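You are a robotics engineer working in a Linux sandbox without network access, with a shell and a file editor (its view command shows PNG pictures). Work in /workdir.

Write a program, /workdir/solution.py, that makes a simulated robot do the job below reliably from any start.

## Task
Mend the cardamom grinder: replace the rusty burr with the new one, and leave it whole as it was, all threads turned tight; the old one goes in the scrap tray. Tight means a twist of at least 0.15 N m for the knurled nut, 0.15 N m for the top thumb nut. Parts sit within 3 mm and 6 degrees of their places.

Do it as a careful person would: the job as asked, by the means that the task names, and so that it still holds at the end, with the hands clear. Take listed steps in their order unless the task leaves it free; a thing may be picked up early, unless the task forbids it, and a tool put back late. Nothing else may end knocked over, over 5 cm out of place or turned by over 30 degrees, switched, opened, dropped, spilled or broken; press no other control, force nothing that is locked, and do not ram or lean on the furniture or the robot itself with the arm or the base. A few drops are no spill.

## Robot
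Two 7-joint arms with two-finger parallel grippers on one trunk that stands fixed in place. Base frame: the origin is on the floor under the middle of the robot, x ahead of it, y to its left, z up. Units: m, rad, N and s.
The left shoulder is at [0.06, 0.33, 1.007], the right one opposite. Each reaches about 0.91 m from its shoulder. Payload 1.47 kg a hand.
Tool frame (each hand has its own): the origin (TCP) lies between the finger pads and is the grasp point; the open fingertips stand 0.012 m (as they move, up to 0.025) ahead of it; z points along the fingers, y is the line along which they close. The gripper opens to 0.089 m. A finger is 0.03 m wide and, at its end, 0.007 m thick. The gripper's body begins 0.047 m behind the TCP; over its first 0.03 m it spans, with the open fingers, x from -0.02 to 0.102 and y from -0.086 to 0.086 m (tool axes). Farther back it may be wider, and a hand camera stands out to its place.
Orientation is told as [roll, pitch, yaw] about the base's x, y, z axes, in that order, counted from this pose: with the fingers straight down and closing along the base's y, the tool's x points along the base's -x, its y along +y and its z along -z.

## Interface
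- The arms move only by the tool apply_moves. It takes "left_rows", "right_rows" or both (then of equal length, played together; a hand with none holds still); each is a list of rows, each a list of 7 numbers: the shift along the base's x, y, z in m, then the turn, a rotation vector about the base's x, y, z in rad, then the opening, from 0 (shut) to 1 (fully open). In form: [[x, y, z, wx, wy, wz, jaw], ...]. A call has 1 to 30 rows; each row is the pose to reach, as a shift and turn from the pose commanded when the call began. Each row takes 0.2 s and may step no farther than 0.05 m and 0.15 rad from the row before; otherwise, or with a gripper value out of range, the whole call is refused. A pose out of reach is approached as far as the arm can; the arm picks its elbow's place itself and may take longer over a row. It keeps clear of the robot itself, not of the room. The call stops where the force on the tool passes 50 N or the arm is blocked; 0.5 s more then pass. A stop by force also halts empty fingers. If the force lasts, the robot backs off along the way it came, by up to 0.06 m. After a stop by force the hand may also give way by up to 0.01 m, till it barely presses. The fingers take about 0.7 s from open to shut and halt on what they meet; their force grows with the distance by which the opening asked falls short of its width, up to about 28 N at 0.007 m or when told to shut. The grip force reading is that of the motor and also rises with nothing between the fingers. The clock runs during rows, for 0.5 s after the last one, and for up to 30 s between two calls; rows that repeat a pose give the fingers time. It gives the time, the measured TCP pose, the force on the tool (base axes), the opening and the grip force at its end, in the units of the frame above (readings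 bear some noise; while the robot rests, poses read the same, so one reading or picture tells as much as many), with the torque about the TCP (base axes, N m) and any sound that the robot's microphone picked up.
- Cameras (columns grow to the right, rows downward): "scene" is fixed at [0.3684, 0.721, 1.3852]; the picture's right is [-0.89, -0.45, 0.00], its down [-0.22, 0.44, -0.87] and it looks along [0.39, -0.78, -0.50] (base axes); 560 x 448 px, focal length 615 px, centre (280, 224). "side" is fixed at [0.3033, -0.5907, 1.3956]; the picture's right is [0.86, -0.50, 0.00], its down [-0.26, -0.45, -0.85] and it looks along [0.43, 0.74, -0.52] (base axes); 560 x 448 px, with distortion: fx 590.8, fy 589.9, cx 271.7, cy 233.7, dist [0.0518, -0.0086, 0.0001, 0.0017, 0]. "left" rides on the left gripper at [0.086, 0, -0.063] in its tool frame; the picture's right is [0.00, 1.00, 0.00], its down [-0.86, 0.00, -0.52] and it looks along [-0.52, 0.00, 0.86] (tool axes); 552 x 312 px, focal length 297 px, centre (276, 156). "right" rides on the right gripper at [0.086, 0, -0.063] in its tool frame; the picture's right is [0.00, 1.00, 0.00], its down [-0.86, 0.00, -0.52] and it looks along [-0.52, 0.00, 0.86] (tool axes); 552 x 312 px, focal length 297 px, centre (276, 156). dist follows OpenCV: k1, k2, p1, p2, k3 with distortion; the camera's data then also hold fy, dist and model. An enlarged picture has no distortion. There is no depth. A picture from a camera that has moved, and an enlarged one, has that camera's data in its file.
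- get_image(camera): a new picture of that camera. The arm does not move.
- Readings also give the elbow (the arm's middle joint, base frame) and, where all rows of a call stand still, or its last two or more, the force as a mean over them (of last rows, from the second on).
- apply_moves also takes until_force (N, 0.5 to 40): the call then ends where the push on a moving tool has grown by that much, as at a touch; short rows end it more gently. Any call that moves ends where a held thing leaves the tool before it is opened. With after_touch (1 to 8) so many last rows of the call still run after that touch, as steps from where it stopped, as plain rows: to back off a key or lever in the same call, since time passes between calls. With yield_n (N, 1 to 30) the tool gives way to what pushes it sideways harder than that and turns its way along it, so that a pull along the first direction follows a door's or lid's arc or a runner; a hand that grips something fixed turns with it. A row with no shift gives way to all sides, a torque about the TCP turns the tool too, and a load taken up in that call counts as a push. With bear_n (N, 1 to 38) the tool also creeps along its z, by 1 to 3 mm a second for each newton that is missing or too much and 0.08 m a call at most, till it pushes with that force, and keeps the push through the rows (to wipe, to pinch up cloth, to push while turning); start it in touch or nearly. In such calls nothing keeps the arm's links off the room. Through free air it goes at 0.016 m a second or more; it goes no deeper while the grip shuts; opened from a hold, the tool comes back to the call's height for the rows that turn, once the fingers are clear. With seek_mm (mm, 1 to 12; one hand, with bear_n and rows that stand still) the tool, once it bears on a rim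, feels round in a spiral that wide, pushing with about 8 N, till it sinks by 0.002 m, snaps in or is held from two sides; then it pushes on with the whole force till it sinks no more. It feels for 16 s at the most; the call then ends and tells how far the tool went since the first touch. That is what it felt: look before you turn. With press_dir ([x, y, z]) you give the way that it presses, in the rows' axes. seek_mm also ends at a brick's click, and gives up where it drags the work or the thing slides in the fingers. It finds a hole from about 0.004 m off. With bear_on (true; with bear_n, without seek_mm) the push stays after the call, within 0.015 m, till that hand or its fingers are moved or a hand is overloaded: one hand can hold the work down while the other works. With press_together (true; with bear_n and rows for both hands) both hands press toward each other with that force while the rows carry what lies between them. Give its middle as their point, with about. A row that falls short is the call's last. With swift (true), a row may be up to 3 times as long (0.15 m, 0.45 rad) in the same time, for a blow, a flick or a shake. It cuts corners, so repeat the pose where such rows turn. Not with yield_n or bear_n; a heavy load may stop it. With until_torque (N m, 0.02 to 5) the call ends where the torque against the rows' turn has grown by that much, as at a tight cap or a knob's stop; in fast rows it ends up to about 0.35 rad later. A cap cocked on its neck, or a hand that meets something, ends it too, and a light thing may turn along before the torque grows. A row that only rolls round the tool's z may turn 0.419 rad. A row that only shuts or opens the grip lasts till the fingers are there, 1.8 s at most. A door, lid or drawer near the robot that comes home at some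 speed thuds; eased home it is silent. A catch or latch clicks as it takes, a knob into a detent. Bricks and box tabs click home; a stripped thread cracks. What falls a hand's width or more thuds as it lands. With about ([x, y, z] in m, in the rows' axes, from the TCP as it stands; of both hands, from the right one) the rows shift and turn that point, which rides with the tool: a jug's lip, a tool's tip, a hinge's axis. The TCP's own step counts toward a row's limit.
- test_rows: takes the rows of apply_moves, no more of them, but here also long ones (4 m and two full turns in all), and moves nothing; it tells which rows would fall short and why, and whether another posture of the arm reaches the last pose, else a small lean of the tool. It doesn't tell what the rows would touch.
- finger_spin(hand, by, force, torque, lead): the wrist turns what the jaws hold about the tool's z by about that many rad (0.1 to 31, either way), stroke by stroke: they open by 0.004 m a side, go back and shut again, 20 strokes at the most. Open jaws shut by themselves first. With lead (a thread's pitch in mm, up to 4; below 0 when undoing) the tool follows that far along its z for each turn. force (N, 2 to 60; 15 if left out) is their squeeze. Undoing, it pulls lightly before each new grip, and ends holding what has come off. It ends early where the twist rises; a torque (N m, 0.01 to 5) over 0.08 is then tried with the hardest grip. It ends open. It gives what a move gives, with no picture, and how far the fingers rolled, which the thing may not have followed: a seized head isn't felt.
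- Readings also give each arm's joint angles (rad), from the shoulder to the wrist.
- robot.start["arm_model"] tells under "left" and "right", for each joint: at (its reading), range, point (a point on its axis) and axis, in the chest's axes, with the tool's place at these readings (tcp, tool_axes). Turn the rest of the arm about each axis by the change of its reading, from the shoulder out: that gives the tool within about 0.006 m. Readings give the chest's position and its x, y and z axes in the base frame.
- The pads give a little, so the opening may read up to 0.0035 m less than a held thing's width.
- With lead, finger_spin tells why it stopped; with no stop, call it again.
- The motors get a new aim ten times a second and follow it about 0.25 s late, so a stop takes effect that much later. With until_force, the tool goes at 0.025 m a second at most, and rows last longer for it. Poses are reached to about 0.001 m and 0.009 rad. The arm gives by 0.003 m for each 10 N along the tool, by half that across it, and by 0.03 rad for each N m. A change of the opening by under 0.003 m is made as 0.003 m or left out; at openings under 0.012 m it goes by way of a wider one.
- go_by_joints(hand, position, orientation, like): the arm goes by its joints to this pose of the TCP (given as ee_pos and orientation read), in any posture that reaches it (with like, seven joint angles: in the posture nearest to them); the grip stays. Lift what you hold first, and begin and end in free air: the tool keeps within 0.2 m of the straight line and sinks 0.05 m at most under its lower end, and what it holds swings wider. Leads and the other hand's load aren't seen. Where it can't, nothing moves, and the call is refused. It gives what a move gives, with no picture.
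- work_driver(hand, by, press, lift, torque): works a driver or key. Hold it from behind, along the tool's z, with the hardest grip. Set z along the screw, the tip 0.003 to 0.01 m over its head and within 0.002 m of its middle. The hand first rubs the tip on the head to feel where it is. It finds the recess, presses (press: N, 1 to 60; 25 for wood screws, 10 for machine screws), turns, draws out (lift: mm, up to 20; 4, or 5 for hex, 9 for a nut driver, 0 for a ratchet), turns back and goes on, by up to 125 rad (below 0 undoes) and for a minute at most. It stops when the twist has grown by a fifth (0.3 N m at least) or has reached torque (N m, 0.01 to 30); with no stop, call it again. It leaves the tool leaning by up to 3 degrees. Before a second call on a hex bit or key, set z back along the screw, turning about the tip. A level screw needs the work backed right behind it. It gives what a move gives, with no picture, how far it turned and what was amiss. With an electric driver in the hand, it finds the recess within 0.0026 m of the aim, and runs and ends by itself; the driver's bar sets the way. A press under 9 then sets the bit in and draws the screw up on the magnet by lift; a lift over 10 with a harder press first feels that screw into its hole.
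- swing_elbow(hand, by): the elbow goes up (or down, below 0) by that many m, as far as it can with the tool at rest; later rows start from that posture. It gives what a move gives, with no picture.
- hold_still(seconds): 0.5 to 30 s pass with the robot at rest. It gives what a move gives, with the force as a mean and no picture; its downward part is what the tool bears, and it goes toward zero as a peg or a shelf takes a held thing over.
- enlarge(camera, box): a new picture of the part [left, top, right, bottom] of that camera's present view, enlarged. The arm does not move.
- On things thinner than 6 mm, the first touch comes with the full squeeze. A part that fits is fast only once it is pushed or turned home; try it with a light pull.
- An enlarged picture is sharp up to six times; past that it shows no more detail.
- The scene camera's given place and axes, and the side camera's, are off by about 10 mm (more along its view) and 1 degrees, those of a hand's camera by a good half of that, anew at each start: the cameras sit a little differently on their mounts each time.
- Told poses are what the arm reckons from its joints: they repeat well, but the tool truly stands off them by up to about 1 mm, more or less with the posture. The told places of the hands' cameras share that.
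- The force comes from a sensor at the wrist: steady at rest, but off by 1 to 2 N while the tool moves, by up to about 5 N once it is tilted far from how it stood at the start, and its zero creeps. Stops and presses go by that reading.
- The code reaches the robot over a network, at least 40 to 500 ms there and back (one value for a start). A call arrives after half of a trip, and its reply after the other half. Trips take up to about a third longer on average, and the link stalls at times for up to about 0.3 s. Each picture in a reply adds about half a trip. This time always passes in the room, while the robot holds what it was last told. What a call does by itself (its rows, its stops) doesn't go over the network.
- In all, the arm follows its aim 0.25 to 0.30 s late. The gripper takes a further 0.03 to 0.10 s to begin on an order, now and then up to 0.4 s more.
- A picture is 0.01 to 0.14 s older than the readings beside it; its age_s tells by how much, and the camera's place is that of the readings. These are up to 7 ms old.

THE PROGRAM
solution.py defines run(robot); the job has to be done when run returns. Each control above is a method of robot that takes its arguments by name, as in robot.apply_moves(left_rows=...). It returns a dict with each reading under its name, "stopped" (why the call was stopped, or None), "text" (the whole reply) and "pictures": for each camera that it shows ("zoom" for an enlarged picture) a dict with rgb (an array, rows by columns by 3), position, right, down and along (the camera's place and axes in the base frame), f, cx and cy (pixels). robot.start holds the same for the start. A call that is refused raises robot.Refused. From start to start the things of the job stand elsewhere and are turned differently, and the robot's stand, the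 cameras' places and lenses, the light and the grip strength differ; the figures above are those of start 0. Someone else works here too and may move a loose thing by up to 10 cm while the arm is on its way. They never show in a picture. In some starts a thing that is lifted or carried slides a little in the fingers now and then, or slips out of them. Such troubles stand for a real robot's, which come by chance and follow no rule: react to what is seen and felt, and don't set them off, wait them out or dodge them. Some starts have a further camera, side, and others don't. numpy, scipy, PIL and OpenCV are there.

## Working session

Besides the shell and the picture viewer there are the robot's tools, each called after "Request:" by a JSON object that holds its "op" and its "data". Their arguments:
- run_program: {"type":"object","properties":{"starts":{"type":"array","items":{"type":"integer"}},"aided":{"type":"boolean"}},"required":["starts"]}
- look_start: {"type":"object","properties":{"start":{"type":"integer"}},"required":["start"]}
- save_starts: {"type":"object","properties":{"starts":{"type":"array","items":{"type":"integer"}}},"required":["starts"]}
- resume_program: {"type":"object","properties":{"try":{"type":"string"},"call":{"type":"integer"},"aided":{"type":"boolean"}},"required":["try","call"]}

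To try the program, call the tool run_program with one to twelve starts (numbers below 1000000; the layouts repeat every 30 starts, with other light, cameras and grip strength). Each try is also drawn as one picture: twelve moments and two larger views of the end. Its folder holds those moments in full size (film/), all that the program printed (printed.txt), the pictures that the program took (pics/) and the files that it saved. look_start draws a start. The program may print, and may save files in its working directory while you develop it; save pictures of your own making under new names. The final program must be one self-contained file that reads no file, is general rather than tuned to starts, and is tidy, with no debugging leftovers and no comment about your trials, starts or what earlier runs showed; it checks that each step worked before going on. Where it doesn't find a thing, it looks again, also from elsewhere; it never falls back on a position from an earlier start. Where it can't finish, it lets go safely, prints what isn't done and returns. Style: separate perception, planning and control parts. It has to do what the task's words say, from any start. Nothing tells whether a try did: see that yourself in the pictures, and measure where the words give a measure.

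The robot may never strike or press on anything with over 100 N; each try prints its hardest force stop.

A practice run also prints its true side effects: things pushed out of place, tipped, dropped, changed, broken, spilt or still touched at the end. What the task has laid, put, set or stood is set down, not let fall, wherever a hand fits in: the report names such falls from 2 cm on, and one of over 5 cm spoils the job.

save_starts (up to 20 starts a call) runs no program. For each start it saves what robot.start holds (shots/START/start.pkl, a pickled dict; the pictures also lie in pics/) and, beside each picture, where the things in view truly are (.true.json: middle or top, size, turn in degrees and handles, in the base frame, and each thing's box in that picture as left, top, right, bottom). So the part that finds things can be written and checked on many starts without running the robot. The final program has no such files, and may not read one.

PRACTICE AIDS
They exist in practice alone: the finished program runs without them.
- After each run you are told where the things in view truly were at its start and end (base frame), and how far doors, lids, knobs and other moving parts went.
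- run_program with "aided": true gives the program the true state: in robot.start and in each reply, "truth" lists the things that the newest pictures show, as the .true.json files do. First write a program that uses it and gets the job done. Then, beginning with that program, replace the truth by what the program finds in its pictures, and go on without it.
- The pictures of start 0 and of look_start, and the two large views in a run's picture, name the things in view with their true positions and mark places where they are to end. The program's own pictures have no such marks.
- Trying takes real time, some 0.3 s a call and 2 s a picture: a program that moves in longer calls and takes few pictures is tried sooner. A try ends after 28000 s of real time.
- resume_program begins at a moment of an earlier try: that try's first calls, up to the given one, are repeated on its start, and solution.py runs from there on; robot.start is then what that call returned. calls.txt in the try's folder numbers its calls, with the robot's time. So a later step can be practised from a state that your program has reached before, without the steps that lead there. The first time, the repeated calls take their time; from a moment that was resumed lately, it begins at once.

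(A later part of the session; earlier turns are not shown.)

```bash
cd /workdir && cat build.sh && wc -l src/*.py && cat src/50_control.py
```

```text
#!/bin/sh
# build.sh            -> final solution.py ; build.sh dev [extra.py] -> with logging harness (+ experiment)
cd /workdir; cat src/*.py > solution.py
[ "$1" = dev ] && cat dev/harness.py $2 $3 >> solution.py
python3 -c "import ast;ast.parse(open('solution.py').read())" && python3 -B -c "import solution" && wc -l solution.py
  109 src/10_geometry.py
  284 src/20_models.py
  181 src/30_edges.py
  278 src/32_finding.py
  353 src/40_planning.py
  260 src/50_control.py
  616 src/60_job.py
 2081 total
# ======================================================================================
# Control
# ======================================================================================

class Mishap(Exception):
    """A step went wrong in a way that another attempt may mend."""


class Slipped(Mishap):
    """The part has left the fingers."""


class Lost(Exception):
    """A part is nowhere to be seen."""


class Stuck(Exception):
    """The job can't be finished."""


class Arm:
    """The left arm. Its poses are those that the hand camera tells, so both agree."""
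    DOWN = np.diag([-1.0, 1.0, -1.0])
    EASY_POSTURE = [0.2, 0.1, 0.25, 1.5, -0.1, 0.9, 0.45]
    ROLL_STEP, TURN_STEP = 0.41, 0.135

    def __init__(self, robot):
        self.robot = robot
        self.reading = robot.start
        self.aim = None
        self.drift = np.zeros(3)
        self.jaw = FULL_OPENING
        self.gripped = None

    @property
    def tool(self):
        turned = Rotation.from_euler('xyz', self.reading['left_orientation']).as_matrix()
        return Frame(self.reading['left_ee_pos'] + self.drift, turned @ self.DOWN)

    @property
    def force(self):
        return np.array(self.reading['left_force'])

    @property
    def twist(self):
        return self.reading['left_moment'][2]

    @property
    def opening(self):
        return self.reading['left_grip_width']

    @property
    def wrist(self):
        return self.reading['left_joint angles'][6]

    def clear_other_arm(self):
        """Swing the right arm aside about its shoulder."""
        arm = np.array(self.reading['right_ee_pos']) - SHOULDER * [1, -1, 1]
        rows = [[*(turn(UP * angle) @ arm - arm), 0, 0, angle, 1] for angle in -span(0, 0.9, 0.08)]
        self.reading = self.robot.apply_moves(right_rows=np.array(rows[1:]).tolist())

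    def unfold(self, pose):
        """Go to a pose in the posture that all later moves keep."""
        angles = Rotation.from_matrix(pose.frame.R @ self.DOWN).as_euler('xyz')
        self.reading = self.robot.go_by_joints(hand='left', position=(pose.p - self.drift).tolist(),
                                               orientation=angles.tolist(), like=self.EASY_POSTURE)
        self.aim = pose

    def align(self, tool):
        """Take note of where a picture, taken in free air, tells that the tool is."""
        shift = tool.p - self.tool.p
        self.drift += shift
        self.aim = self.aim.shifted((shift + tool.p - self.aim.p) / 2)

    def measured_pose(self, near):
        tool = self.tool
        heading = np.arctan2(tool.R[0, 1], -tool.R[1, 1])
        lean = np.arctan2(tool.R[2, 0], -tool.R[2, 2])
        return Pose(tool.p, near.heading + wrap(heading - near.heading), float(lean))

    def resume_from(self, path):
        """After a stop, find where on the path the commanded pose has come to rest."""
        fine = [a.towards(b, s) for a, b in zip(path, path[1:]) for s in span(0, 1, 0.05)]
        tool = self.tool
        near = min(fine, key=lambda pose: np.linalg.norm(pose.p - tool.p)
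                   + 0.05 * np.linalg.norm(pose.frame.R - tool.R))
        measured = self.measured_pose(near)
        if apart(near.p, tool.p) > 1.5 * MM or abs(near.lean - measured.lean) > 0.02:
            return measured
        return near.at_height(tool.p[2])

    def play(self, poses, jaws=None, **guards):
        """Run one row for each pose. Tells whether the arm was stopped on the way."""
        jaws = jaws or [self.jaw] * len(poses)
        while poses:
            rows = self.rows(poses, jaws)
            self.reading = self.robot.apply_moves(left_rows=rows, **guards)
            path, self.jaw = [self.aim, *poses[:len(rows)]], jaws[len(rows) - 1]
            poses, jaws = poses[len(rows):], jaws[len(rows):]
            stopped = bool(self.reading['stopped'])
            self.aim = self.resume_from(path) if stopped else path[-1]
            if self.gripped and self.opening < self.gripped - 0.006:
                self.gripped = None
                raise Slipped('it left the fingers')
            if stopped:
                return True
        return False

    def rows(self, poses, jaws):
        """The rows for as many of the poses as go into one call."""
        rows, back = [], self.aim.frame.R.T
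        rolling = all(pose.lean == self.aim.lean == 0 for pose in poses[:30])
        for pose, jaw in zip(poses[:30], jaws):
            if rolling:
                spin = UP * (pose.heading - self.aim.heading)
            else:
                spin = Rotation.from_matrix(pose.frame.R @ back).as_rotvec()
                if rows and np.linalg.norm(spin - rows[-1][3:6]) > 0.148:
                    break
            rows.append(np.array([*(pose.p - self.aim.p), *spin, min(1, jaw / FULL_OPENING)]).tolist())
        return rows

    def move(self, way, step, **guards):
        """Follow straight lines through the poses, by at most a step in each row."""
        way = [self.aim, *way]
        legs = [max(np.linalg.norm(b.p - a.p) / step, 1e-6,
                    np.hypot(b.heading - a.heading, b.lean - a.lean) / self.TURN_STEP)
                for a, b in zip(way, way[1:])]
        ends = np.cumsum([0, *legs])
        poses = []
        for at in span(0, ends[-1], 1)[1:-1]:
            leg = np.searchsorted(ends, at) - 1
            poses.append(way[leg].towards(way[leg + 1], (at - ends[leg]) / legs[leg]))
        return self.play(poses + way[-1:], **guards)

    def fly(self, way, step):
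        """Move through free air, and make sure of having got there."""
        unloaded = self.force
        for _ in range(2):
            stopped = self.move(way, step)
            measured = self.measured_pose(self.aim)
            if stopped or np.linalg.norm(self.force - unloaded) > 7:
                self.aim = measured
                self.move([measured.shifted(UP * 0.02)], 0.01)
                raise Mishap('the hand met something on its way')
            if (np.linalg.norm(measured.p - self.aim.p) < 2.5 * MM
                    and np.linalg.norm(self.tool.R - self.aim.frame.R) < 0.04):
                return
            self.aim, way = measured, way[-1:]
        if np.linalg.norm(self.aim.p - way[-1].p) > 0.005:
            raise Mishap('the arm does not reach that far')

    def lower(self, pose, force=3.5):
        """Creep to the pose till something is felt. Tells how far above it the tool ended."""
        self.move([pose], 0.003, until_force=force)
        return self.tool.p[2] - pose.p[2]

    def seek(self):
        """Feel round, pressing down lightly, till the held part finds its way on."""
        self.play([self.aim] * 2, bear_n=8, seek_mm=3, press_dir=[0, 0, -1])
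        self.aim = self.aim._replace(p=self.tool.p)

    def open(self, width):
        self.gripped = None
        self.play([self.aim], [width])

    def shut_on(self, width, poses=()):
        """Shut the jaws, after going through any poses, on something this wide."""
        poses = list(poses) or [self.aim]
        self.play(poses, [self.jaw] * (len(poses) - 1) + [0.0])
        if abs(self.opening - width) > 0.004:
            raise Mishap('the jaws did not close on it')
        self.gripped = self.opening

    def yield_sideways(self, unloaded):
        """Move till something gripped that can't move aside pushes no more."""
        for _ in range(3):
            push = (self.force - unloaded) * [1, 1, 0]
            if np.linalg.norm(push) < 2:
                return
            self.play([self.aim.shifted(np.clip(push * 0.2 * MM, -2 * MM, 2 * MM))])

    def rolled(self, angle, rise, step=ROLL_STEP):
        """The poses that roll the upright tool by an angle while it rises."""
        end = Pose(self.aim.p + UP * rise, self.aim.heading + angle, 0.0)
        return [self.aim.towards(end, s) for s in span(0, 1, step / max(abs(angle), step))[1:]]

    def regrip(self, part, wrist):
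        """Let go of a nut, roll the wrist to this angle and grip the nut again."""
        poses = [self.aim, *self.rolled(wrist - self.wrist, 0.0)]
        self.gripped, self.jaw = None, part.width + 0.010
        self.shut_on(part.width, poses + poses[-1:])

    def tug(self):
        """Pull lightly on the held nut. Tells whether its thread holds it; if not, it is lifted."""
        low, height = self.aim, self.tool.p[2]
        stopped = self.move([low.shifted(UP * 0.005)], 0.001, until_force=5)
        held = stopped or self.tool.p[2] < height + 0.002
        if held:
            self.move([low], 0.002)
        return held

    def unscrew(self, nut, turns):
        """Turn a nut off its thread; it is on by about so many turns. Ends holding it."""
        unloaded, done = self.force, 0.0
        while done < 2 * np.pi * (THREAD_TURNS + 4):
            self.regrip(nut, -WRIST_RANGE)
            self.yield_sideways(unloaded)
            angle = WRIST_RANGE - self.wrist
            self.play(self.rolled(angle, nut.pitch * angle / (2 * np.pi)))
            done += angle
            if done > 2 * np.pi * turns + 1 and not self.tug():
                return
        raise Stuck(f'the {nut.name} does not come off')

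    def run_down(self, nut, turns):
        """Turn a nut down its thread till it meets resistance, due in about so many turns."""
        unloaded, left = self.force, 2 * np.pi * turns - 1.0
        while left > -2 * np.pi * 2.5:
            if self.wrist < 0.6 - WRIST_RANGE or not self.gripped:
                self.regrip(nut, WRIST_RANGE)
                self.yield_sideways(unloaded)
            angle = self.wrist + WRIST_RANGE
            angle, step = (min(angle, left), self.ROLL_STEP) if left > 0.3 else (min(angle, 3), 0.12)
            sink = nut.pitch * angle / (2 * np.pi) * (self.force[2] - unloaded[2] < 5)
            if self.play(self.rolled(-angle, -sink, step), until_torque=0.08):
                return
            left -= angle
        raise Mishap('it does not take to its thread')

    def tighten(self, nut):
        """Twist a nut that has run down till it is firm. Tells the twist that it has borne.

        Where the fingers creep round it before that, brisk strokes take it as far as they can.
        """
        self.open(nut.width + 0.010)
        unloaded = self.twist
        self.regrip(nut, WRIST_RANGE)
        twists = [self.twist - unloaded]
        for _ in range(16):
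            self.play(self.rolled(-np.clip((FIRM - twists[-1]) / 3.5, 0.025, 0.06), 0.0) * 2)
            twists.append(self.twist - unloaded)
            if twists[-1] > FIRM:
                return twists[-1]
        for stroke in range(2):
            if stroke:
                self.regrip(nut, WRIST_RANGE)
            self.play(self.rolled(-WRIST_RANGE - self.wrist, 0.0, 0.3))
            twists.append(self.twist - unloaded)
        return max(twists)

    def loosen(self, nut):
        """Back a nut off its seat by half a turn."""
        unloaded = self.force
        self.regrip(nut, -np.pi / 2)
        self.yield_sideways(unloaded)
        self.play(self.rolled(np.pi, nut.pitch / 2, 0.2))
        self.open(nut.opening)
```

```bash
cd /workdir && cat src/60_job.py
```

```text
# ======================================================================================
# The job
# ======================================================================================

class Job:
    FIRST_GUESS = np.array([0.695, 0.07, 0.74])
    ATTEMPTS, STEPS = 7, 40

    def __init__(self, robot):
        self.arm, self.camera, self.scene = Arm(robot), Camera(robot), Scene()
        self.load = None
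        self.yaws = {}
        self.first_views = []
        self.missing = None
        self.scrapped, self.fitted = False, set()

    # ---- Seeing ------------------------------------------------------------------------

    def dressed(self, view):
        """The view, made to know what of it the fingers and their load hide."""
        self.arm.align(view.tool)
        view.in_the_way = [Thing(finger_solids(self.arm.opening), view.tool)]
        if self.load:
            self.sight_load(view)
        return view

    def look(self, point, radius):
        return self.dressed(self.camera.close_up(self.arm.tool, point, radius))

    def overviews(self):
        """Overviews of the work from one lookout after another, with what has changed in them."""
        scene = self.scene
        for index, pose in enumerate(lookouts(scene.mat.p if scene.mat else self.FIRST_GUESS)):
            if scene.body:
                self.travel(pose, FULL_OPENING)
            else:
                self.arm.unfold(pose)
            view = self.dressed(self.camera.overview())
            if self.first_views:
                view.compare(self.first_views[index], scene.mat.p[2])
            yield view

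    def get_bearings(self):
        """Find the grinder, learn from it how the camera sits, and then find the rest."""
        scene = self.scene
        self.arm.clear_other_arm()
        for overview in self.overviews():
            scene.mat, scene.mat_halves = find_mat(overview, self.FIRST_GUESS[2]) or (None, None)
            fit = scene.mat and find_grinder(overview, scene)
            if borne_out(fit, 0.5):
                break
        else:
            raise Stuck('the grinder is not to be seen')
        scene.body = fit.frame
        self.calibrate_camera()
        overview.camera = overview.told * self.camera.mount
        scene.mat, scene.mat_halves = find_mat(overview, scene.body.p[2])
        self.take_stock(overview, [NEW_BURR])
        views = []
        for view in self.overviews():
            if scene.tray is None or NEW_BURR not in scene.loose:
                self.take_stock(view, [] if NEW_BURR in scene.loose else [NEW_BURR])
            views.append(view)
        if scene.tray is None or NEW_BURR not in scene.loose:
            raise Stuck(f'the {"new burr" if scene.tray else "tray"} is not to be seen')
        for view in views:
            view.erase(scene.loose[NEW_BURR].out(NEW_BURR.middle), 0.025)
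        self.first_views = views

    def calibrate_camera(self):
        scene = self.scene
        for _ in range(3):
            sightings = []
            for pose in calibration_poses(scene.body):
                if pose.lean == self.arm.aim.lean == 0 and apart(pose.p, self.arm.aim.p) < 0.003:
                    self.arm.play(self.arm.rolled(pose.heading - self.arm.aim.heading, 0.0))
                else:
                    self.arm.fly([pose], 0.045)
                view = self.look(scene.body.p + UP * 0.12, 0.085)
                fit = track(view, scene.grinder, scene.body, 0.02 if sightings else 0.035,
                            LOOSELY * [1, 1, 2, 0.3, 0.3, 1], rises=span(-0.024, 0.024, 0.006))
                if not sightings:
                    scene.body = Frame.upright(fit.frame.p, fit.frame.yaw)
                    for part in (HOPPER, CRANK):
                        place = fit.frame * scene.stack[part]
                        place = best_yaw(view, part.at(place), place)
                        place = refine(view, part.at, place, STANDING, scene.things([part])).frame
                        scene.stack[part] = Frame.upright(UP * part.seat, place.yaw - fit.frame.yaw)
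                if borne_out(fit, 0.5):
                    sightings.append((view, Frame(fit.frame.p, fit.frame.R)))
            if len(sightings) == 4:
                self.camera.mount, scene.body, miss = calibrate(sightings, scene.grinder)
                if miss < 0.8:
                    self.yaws = {part: frame.yaw for part, frame in scene.stack.items()}
                    return
            fit = find_grinder(next(self.overviews()), scene)
            scene.body = fit.frame if borne_out(fit, 0.5) else scene.body
        raise Stuck('the pictures of the grinder do not agree')

    def take_stock(self, view, wanted):
        """Note where an overview shows the things; wanted is left listing those still to find."""
        scene = self.scene
        fit = track_grinder(view, scene)
        if not borne_out(fit):
            fit = find_grinder(view, scene)
        if borne_out(fit):
            scene.body = Frame.upright((*fit.frame.p[:2], scene.mat.p[2]), fit.frame.yaw)
        scene.tray = find_tray(view, scene.mat.p[2]) or scene.tray
        for part in [part for part in scene.loose if part not in wanted]:
            fit = track_loose(view, scene, part, 0.004)
            if fit.count > 45 and fit.support < 0.45:
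                scene.forget(part)
                wanted.append(part)
        for part in list(wanted):
            fit = find_loose(view, scene, part, scene.mat.p, 0.42)
            if evidence(fit) > 1.6:
                scene.loose[part] = fit.frame
                wanted.remove(part)

    def survey(self, part=None):
        """Look over the work from one place after another, till all is accounted for."""
        self.scene.forget(part)
        wanted = [part] if part else []
        for view in self.overviews():
            self.scene.surprises = []
            self.take_stock(view, wanted)
            if not wanted:
                return
        if part in wanted:
            raise Lost(part)

    def sight_grinder(self, view):
        fit = track_grinder(view, self.scene)
        if not borne_out(fit, 0.5):
            self.survey()
            raise Mishap('the grinder was not where it had been')
        self.scene.body = fit.frame

    def sight_on_shaft(self, part):
        """Look at a part from over the shaft; note and tell whether it is on it."""
        scene = self.scene
        expected = scene.stack.get(part, Frame.upright(UP * part.seat, self.yaws.get(part, 0.0)))
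        grasp = plan_shaft_grasp(scene, part, scene.body * expected)
        self.travel(self.over_shaft(grasp), part.opening)
        view = self.look(scene.body.p + UP * max(part.seat, 0.09), 0.062)
        self.sight_grinder(view)
        fit = track_on_shaft(view, scene, part, expected.p[2] - 0.002, expected.p[2] + 0.002,
                             scene.body.yaw + expected.yaw, 0.4)
        if not borne_out(fit, 0.75):
            anywhere = track_on_shaft(view, scene, part, part.seat - 0.002, SHAFT_TOP,
                                      scene.body.yaw, np.pi)
            fit = max(fit, anywhere, key=evidence)
        there = borne_out(fit, 0.55 if part in scene.stack else 0.72)
        scene.forget(part)
        if there:
            scene.stack[part] = frame = scene.body.inverse() * fit.frame
            if part.solids is BURR and frame.p[2] < part.seat + 0.008:
                frame.p[2] = part.seat  # seen from straight above, its height hardly shows
        return there

    def sight_loose(self, part):
        """Look at a loose part from close by; note and tell whether it is there."""
        scene = self.scene
        middle = scene.loose[part].out(part.middle)
        view = self.look(middle, 0.06)
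        fit = track_loose(view, scene, part, 0.008)
        if not borne_out(fit, 0.8):
            found = find_loose(view, scene, part, middle, 0.045)
            fit = max([fit, found] if borne_out(found, 0.65) else [fit], key=evidence)
        scene.forget(part)
        if borne_out(fit):
            scene.loose[part] = fit.frame
        return borne_out(fit)

    def sight_load(self, view):
        """Measure how the held part sits in the fingers."""
        view.in_the_way = [Thing(finger_solids(self.arm.opening), view.tool)]
        fit = track_held(view, self.load)
        if borne_out(fit, 0.45):
            self.load = self.load._replace(in_hand=view.tool.inverse() * fit.frame)
        view.in_the_way += self.load.part.at(view.tool * self.load.in_hand)

    def yaw_error(self, part):
        """Look how far a part would be turned from how it was, once its nut is tightened."""
        scene = self.scene
        known = scene.stack[part]
        self.rise()
        if not self.sight_on_shaft(part):
            scene.stack[part] = known
        turned = scene.stack[part].yaw - self.yaws[part] - DRAG.get(part, (0, 0))[1]
        return (turned + part.period / 2) % part.period - part.period / 2

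    # ---- Moving about ------------------------------------------------------------------

    def travel(self, goal, opening=None):
        """Go to a pose round or over the things; with a part in hand, low and gently.

        The hand feels its way down to a goal that is not known to be clear.
        """
        arm, goal = self.arm, within_reach(goal)
        if self.load:
            points, margin, gap, step = self.load.points, 0.014, 0.012, 0.024
        else:
            points = hand_points(max(arm.opening, opening))
            margin, gap, step = 0.020, 0.020, 0.045
            if opening > arm.jaw + 0.02:
                self.rise()
            arm.jaw = opening
        terrain = Terrain(self.scene, self.scene.obstacles())
        doubtful = max(0.0, terrain.lift(goal.frame.out(points) - goal.p, goal.p, 0.002))
        above = within_reach(goal.shifted(UP * doubtful))
        arm.fly(plan_path(terrain, points, arm.aim, above, margin, gap), step)
        if doubtful and arm.lower(goal, 6) > 0.004:
            arm.fly([above], 0.012)
            raise Mishap('something is in the way')

    def rise(self, height=0.0):
        """Draw the open fingers straight up, out of the things and at least to this height."""
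        arm, terrain = self.arm, Terrain(self.scene, self.scene.obstacles(), known=0.2)
        cloud = arm.aim.frame.out(hand_points(arm.opening)) - arm.aim.p
        lift = max(terrain.lift(cloud, arm.aim.p, 0.020) + 0.015, height - arm.aim.p[2])
        if lift > 0:
            arm.fly([within_reach(arm.aim.shifted(UP * lift * s)) for s in (0.5, 1)], 0.03)

    def over_shaft(self, pose):
        return pose.at_height(self.scene.body.p[2] + 0.208)

    def working_lean(self, part):
        frame = self.scene.body * Frame.upright(UP * part.seat, self.yaws.get(part, 0.0))
        return plan_shaft_grasp(self.scene, part, frame).lean

    # ---- Taking and putting ------------------------------------------------------------

    def reach_down(self, part, frame, grasp):
        """Bring the open fingers down round a part."""
        tips = grasp.frame.out(hand_points(self.arm.jaw))[:, 2].min()
        near = frame.out(part.surface)
        near = near[np.linalg.norm((near - grasp.p)[:, :2], axis=1) < 0.045]
        self.arm.fly([grasp.shifted(UP * (near[:, 2].max() - tips + 0.004))], 0.03)
        if self.arm.lower(grasp) > 0.003:
            raise Mishap('the fingers met something')

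    def hold(self, part, frame, handle, serves=True):
        """Note a part as held; the jaws have brought its handle to their middle."""
        self.scene.forget(part)
        if not part.period and frame.tilt < 0.2:
            frame = frame.moved(spin=UP * (self.arm.aim.heading - frame.yaw))
        in_hand = self.arm.tool.inverse() * frame
        aside = in_hand.out(np.array([handle.x, 0, (handle.low + handle.high) / 2]))[1]
        self.load = Load(part, in_hand.moved((0, -aside, 0)), handle.width, serves)

    def take_off(self, part):
        """Take a part off the shaft."""
        arm, scene = self.arm, self.scene
        if not self.sight_on_shaft(part):
            raise Mishap('it is not on the shaft')
        frame = scene.place_of(part)
        if part.pitch:
            frame = Frame.upright((*scene.body.p[:2], frame.p[2]))
        grasp = plan_shaft_grasp(scene, part, frame)
        self.reach_down(part, frame, grasp)
        if part.pitch:
            turns = THREAD_TURNS - max(0.0, scene.stack[part].p[2] - part.seat - MM) / part.pitch
            arm.unscrew(part, turns)
            frame = Frame.upright(frame.p + arm.aim.p - grasp.p)
        else:
            unloaded = arm.force
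            arm.shut_on(part.width)
            arm.yield_sideways(unloaded)
        self.hold(part, frame, part.handles[0])
        top = arm.aim.shifted(UP * (scene.body.p[2] + OVER_SHAFT - frame.p[2]))
        arm.fly([top], 0.012)

    def pick_up(self, part):
        """Pick up a loose part, looking for it anew whenever it is not where it was."""
        arm, scene = self.arm, self.scene
        for _ in range(6):
            if part not in scene.loose:
                self.survey(part)
            frame, pick = scene.loose[part], plan_pick(scene, part, self.working_lean(part))
            if pick is None:
                raise Mishap('there is no room to grip it')
            hover = pick.pose.shifted(UP * (HOVER - min(part.grip, 0.02)))
            self.travel(hover, pick.handle.width + SLACK)
            if not self.sight_loose(part):
                scene.decoys.append(frame.out(part.middle))
                continue
            seen = scene.loose[part]
            swing = wrap(part.bearing(seen) - part.bearing(frame))
            if np.linalg.norm(seen.p - frame.p) < 0.004 and abs(swing) < 0.1:
                break
        else:
            raise Mishap('it is not where it seemed to be')
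        scene.decoys = []
        grasp = Pose(seen.p + turn(UP * swing) @ (pick.pose.p - frame.p),
                     pick.pose.heading + swing, pick.pose.lean)
        self.reach_down(part, seen, grasp)
        arm.shut_on(pick.handle.width)
        self.hold(part, seen, pick.handle, pick.serves)
        arm.fly([within_reach(arm.aim.shifted(UP * rise)) for rise in (0.025, 0.05)], 0.016)

    def set_down(self, spot, ground):
        """Put the held part down on a spot, if the ground there has the colour that it should."""
        arm, scene, part = self.arm, self.scene, self.load.part
        heading = easiest(spot.yaw - self.load.askew, spot.foot)
        self.travel(self.load.resting_pose(spot.foot, heading).shifted(
            UP * 0.062 - 0.02 * level(heading)))
        view = self.look(spot.foot + UP * 0.03, 0.07)
        footprint = Frame.upright(*spot).out(underside(part.surface) * [1, 1, 0])
        around = np.vstack([footprint + shift for shift in circle(0.005, 4)]
                           + [spot.foot + circle(part.width / 2 + 0.014, 24)])
        around = around[scene.on_mat(around, 0.003)]
        known = scene.things() if ground is is_blue else scene.grinder(scene.body)
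        if ground_flaws(view, ground, around, known) > 3 + 4 * len(scene.surprises) ** 2:
            scene.surprises.append(spot.foot)
            raise Mishap('the place for it had changed')
        pose = self.load.resting_pose(spot.foot, heading)
        self.travel(pose.shifted(UP * 0.012))
        for _ in range(3):
            if arm.lower(pose.shifted(-UP * 0.005), 2.5) < 0.008:
                break
        else:
            arm.move([pose.shifted(UP * 0.06)], 0.012)
            scene.surprises.append(spot.foot)
            raise Mishap('something is under it')
        frame = self.let_go()
        scene.loose[part] = Frame.upright((*frame.p[:2], spot.foot[2]), frame.yaw)
        self.rise(arm.aim.p[2] + 0.05)
        if not self.sight_loose(part):
            raise Mishap('it does not stay where it was put')

    def let_go(self):
        """Open the fingers; tells where the part was."""
        load, self.load = self.load, None
        frame = self.arm.tool * load.in_hand
        self.arm.open(load.width + SLACK)
        return frame

    def park(self):
        """Put the held part on the mat, leaving room for those still to come off."""
        scene, part = self.scene, self.load.part
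        later = [other for other in ABOVE_BURR if other in scene.stack and RUSTY_BURR in scene.stack]
        for parts in (later + [part], [part]):
            spot = plan_parking(scene, self.load, {other: self.working_lean(other) for other in parts})
            if spot:
                return self.set_down(spot, is_blue)
        raise Stuck(f'there is no room on the mat for the {part.name}')

    def insertion_pose(self, height, yaw):
        """The pose that holds the part on the shaft's axis with its foot at this height."""
        load, body = self.load, self.scene.body
        heading = max(shaft_headings(self.scene, load.part, body.yaw + yaw - load.askew),
                      key=lambda h: min(0.002, spare_reach(*load.pose(body.p + UP * OVER_SHAFT, h))))
        return load.pose(body.p + UP * height, heading)

    def slide_down(self, height, yaw):
        """Lower the held part from over the shaft to this height. Tells whether it got there."""
        arm = self.arm
        goal = self.insertion_pose(height - 0.003, yaw)
        for attempt in range(5):
            if arm.lower(goal) < 0.0047:
                return True
            foot = (arm.tool * self.load.in_hand).p
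            self.sight_load(self.camera.close_up(arm.tool, foot + self.load.part.middle, 0.05))
            goal = goal.at_height(self.insertion_pose(height - 0.003, yaw).p[2])
            if attempt and arm.tool.p[2] - goal.p[2] > 0.0047:
                arm.seek()
                goal = arm.aim.at_height(goal.p[2])
        return False

    def put_on(self, yaw):
        """Slide the held part down the shaft to its seat, or start a nut on its thread."""
        arm, scene, part = self.arm, self.scene, self.load.part
        rest = part.seat + THREAD_TURNS * part.pitch
        self.travel(self.insertion_pose(OVER_SHAFT + 0.008, yaw))
        for _ in range(2):
            self.sight_grinder(self.look(scene.body.p + UP * 0.15, 0.06))
            arm.fly([within_reach(self.insertion_pose(SHAFT_TOP + 0.004, yaw))], 0.012)
            if self.slide_down(rest, yaw) and (not part.pitch or self.start_thread()):
                frame = self.let_go()
                scene.stack[part] = Frame.upright(UP * rest, frame.yaw - scene.body.yaw)
                return
            height = self.insertion_pose(OVER_SHAFT + 0.002, yaw).p[2]
            arm.fly([arm.aim.at_height(height)], 0.012)
        self.load = self.load._replace(serves=False)
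        raise Mishap('it does not go onto the shaft')

    def start_thread(self):
        """Give the held nut a part of a turn about its own axis. Tells whether it has taken."""
        arm, load = self.arm, self.load
        foot = (arm.aim.frame * load.in_hand).p - UP * 0.7 * MM
        arm.move([load.pose(foot, arm.aim.heading - angle) for angle in span(0, 1.2, 0.25)], 0.003)
        return arm.tug()

    def reach_for_nut(self, nut):
        """Bring the open fingers round a nut that is on the shaft."""
        arm, scene = self.arm, self.scene
        frame = Frame(scene.body.p + UP * scene.stack[nut].p[2])
        grasp = grasp_pose(nut, frame.p, azimuth(frame.p), 0.0)
        if np.linalg.norm(arm.aim.p - grasp.p) > 0.012:
            self.travel(self.over_shaft(grasp), nut.opening)
            self.reach_down(nut, frame, grasp)
        else:
            arm.fly([grasp._replace(heading=arm.aim.heading)], 0.003)

    def swing(self, part, nut, angle):
        """Turn the part under a loose nut: the fingers straddle the nut and push the part's spoke."""
        arm, scene = self.arm, self.scene
        opening, sense = nut.width + 0.009, np.sign(angle)
        spoke = next(solid for solid in part.solids if isinstance(solid, Block))
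        corner = np.array([FINGER_HALF, opening / 2])
        idle = np.arctan2(corner[1], corner[0]) - np.arcsin(spoke.high[1] / np.linalg.norm(corner))
        frame = scene.place_of(part)
        heading = min((easiest(frame.yaw + flip, frame.p) for flip in (0, np.pi)),
                      key=lambda h: abs(h + sense * idle - azimuth(frame.p)))
        tips = scene.body.p + UP * (part.seat + spoke.high[2] - 0.005)
        pose = pinch(tips, opening, heading, 0.0)
        self.travel(self.over_shaft(pose), opening)
        self.reach_down(nut, scene.place_of(nut), pose)
        arm.play(arm.rolled(sense * idle + angle, 0.0, 0.1), until_torque=0.1)
        arm.play(arm.rolled(-sense * 0.3, 0.0))
        self.rise()

    def crank_round(self, angle):
        """Turn the crank a little way by its knob."""
        arm, frame, knob = self.arm, self.scene.place_of(CRANK), CRANK.handles[-1]
        poses = plan_cranking(frame, knob, angle)
        self.travel(self.over_shaft(poses[0]), knob.width + SLACK)
        self.reach_down(CRANK, frame, poses[0])
        arm.shut_on(knob.width)
        arm.move(poses[1:], 0.003, until_force=8)
        arm.open(knob.width + SLACK)
        self.rise()

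    def square_up(self, part, nut):
        """Turn the part under a loose nut to how it was."""
        for _ in range(4):
            error = self.yaw_error(part)
            if abs(error) < 0.03:
                return
            if part is CRANK:
                self.crank_round(-np.clip(error, -0.8, 0.8))
            else:
                self.swing(part, nut, -np.clip(error, -0.8, 0.8))

    def fasten(self, nut):
        """Run a nut down, see to it that the part under it is turned as it was, and tighten it."""
        arm, scene, under = self.arm, self.scene, ABOVE_BURR[ABOVE_BURR.index(nut) - 1]
        for last in (False, False, False, True):
            self.reach_for_nut(nut)
            arm.run_down(nut, (scene.stack[nut].p[2] - nut.seat) / nut.pitch - 0.2)
            arm.open(nut.opening)
            scene.stack[nut] = Frame(UP * nut.seat)
            error = self.yaw_error(under)
            self.reach_for_nut(nut)
            if abs(error) < 0.06 or last:
                break
            arm.loosen(nut)
            scene.stack[nut] = Frame(UP * (nut.seat + nut.pitch / 2))
            self.square_up(under, nut)
        twist = arm.tighten(nut)
        arm.open(nut.opening)
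        if twist < TIGHT:
            raise Mishap(f'it bore a twist of only {twist:.2f} N m')
        print(f'The {nut.name} is tight: {twist:.2f} N m.')

    def take(self, part):
        """Get the part into the fingers, in any way."""
        if part in self.scene.stack:
            self.take_off(part)
        elif not self.load:
            self.pick_up(part)

    # ---- The steps ---------------------------------------------------------------------

    def remove(self, part):
        """Take a part off the grinder, or from wherever it has fallen, and put it on the mat."""
        scene = self.scene
        self.fitted.discard(part)
        if part in scene.loose and not plan_pick(scene, part, self.working_lean(part)):
            return
        self.take(part)
        self.park()
        if scene.surprises:
            self.survey()

    def find(self, part):
        """Look for the missing part once more, and put it on the mat."""
        if self.missing:
            try:
                self.survey(part)
            except Lost:
                raise Stuck(f'the {part.name} is nowhere to be seen') from None
            self.missing = None
        self.remove(part)

    def scrap(self, part):
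        if self.load and self.scene.surprises:
            self.park()
        if self.scene.surprises:
            self.survey()
        self.take(part)
        spot = plan_scrapping(self.scene, self.load)
        if spot is None:
            raise Stuck('the tray is out of reach')
        self.set_down(spot, is_red)
        self.scrapped = True

    def seated(self, part, slack=0.0):
        """Whether a part was seen on its seat. The crank droops there till its nut is on."""
        frame = self.scene.stack.get(part)
        rise, tilt = (0.0055, 0.2) if part is CRANK else (0.003 + slack, 0.08)
        return (frame is not None and -0.003 < frame.p[2] - part.seat < rise
                and apart(frame.p, (0, 0)) < 0.003 and frame.tilt < tilt)

    def fit(self, part):
        if not self.seated(part, THREAD_TURNS * part.pitch):
            for _ in range(5):
                self.take(part)
                if self.load.serves:
                    break
                self.park()
            else:
                raise Mishap('it could not be gripped the right way')
            self.put_on(self.yaws.get(part, 0.0) + sum(DRAG.get(part, ())))
        if part.pitch:
            self.fasten(part)
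        self.rise()
        if not (self.sight_on_shaft(part) and self.seated(part)):
            raise Mishap('it does not sit on its seat')
        self.fitted.add(part)

    def check(self, part):
        """See that the scrapped part still lies in the tray."""
        scene = self.scene
        if not self.load:
            self.survey()
        if part not in scene.loose or not scene.in_tray(scene.loose[part].out(part.middle)):
            self.scrapped = False
            self.scrap(part)

    def recover(self, part, mishap):
        """Find out how things stand after a mishap."""
        arm, scene = self.arm, self.scene
        if isinstance(mishap, Slipped):
            self.load = None
            scene.forget(part)
        if self.load:
            return
        arm.open(min(FULL_OPENING, max(arm.opening, part.width) + 0.013))
        self.rise()
        if part in scene.loose or not self.sight_on_shaft(part):
            self.survey(part)

    def persist(self, step, part):
        """Carry out a step, trying again after each mishap. Tells whether the part is still there."""
        mishap = None
        for _ in range(self.ATTEMPTS):
            try:
                if mishap:
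                    self.recover(part, mishap)
                step(part)
                return True
            except Mishap as trouble:
                print(f'Trouble with the {part.name}: {trouble}.')
                mishap = trouble
            except Lost:
                print(f'The {part.name} is out of sight.')
                self.missing = part
                return False
        raise Stuck(f'the {part.name} gave trouble again and again')

    def due(self):
        """The next step and its part. A missing part may lie in the hopper, so that comes off."""
        on_shaft = [part for part in ABOVE_BURR if part in self.scene.stack]
        if self.missing:
            covered = HOPPER in on_shaft and self.missing.seat > HOPPER.seat
            return (self.remove, on_shaft[-1]) if covered else (self.find, self.missing)
        if not self.scrapped and on_shaft and not self.fitted:
            return self.remove, on_shaft[-1]
        if not self.scrapped:
            return self.scrap, RUSTY_BURR
        to_fit = [part for part in (NEW_BURR, *ABOVE_BURR) if part not in self.fitted]
        return (self.fit, to_fit[0]) if to_fit else (self.check, RUSTY_BURR)

    def work(self):
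        self.get_bearings()
        for _ in range(self.STEPS):
            step, part = self.due()
            if self.persist(step, part) and step == self.check:
                return
        raise Stuck('things keep going astray')

    def undone(self):
        return ([] if self.scrapped else ['scrap the rusty burr']) + [
            f'fit the {part.name}' for part in (NEW_BURR, *ABOVE_BURR) if part not in self.fitted]

    def withdraw(self):
        """Put down what is held and take the hand away from the work."""
        if self.load:
            self.park()
        if self.scene.body:
            self.arm.open(self.arm.opening + 0.013)
            self.rise()
            self.travel(next(lookouts(self.scene.mat.p)), FULL_OPENING)


def run(robot):
    job = Job(robot)
    for stage in (job.work, job.withdraw):
        try:
            stage()
        except (Mishap, Stuck, robot.Refused) as reason:
            print(f'Stopped: {reason}.')
    undone = job.undone()
    print('Not done: ' + ', '.join(undone) + '.' if undone else 'The grinder is mended.')
```

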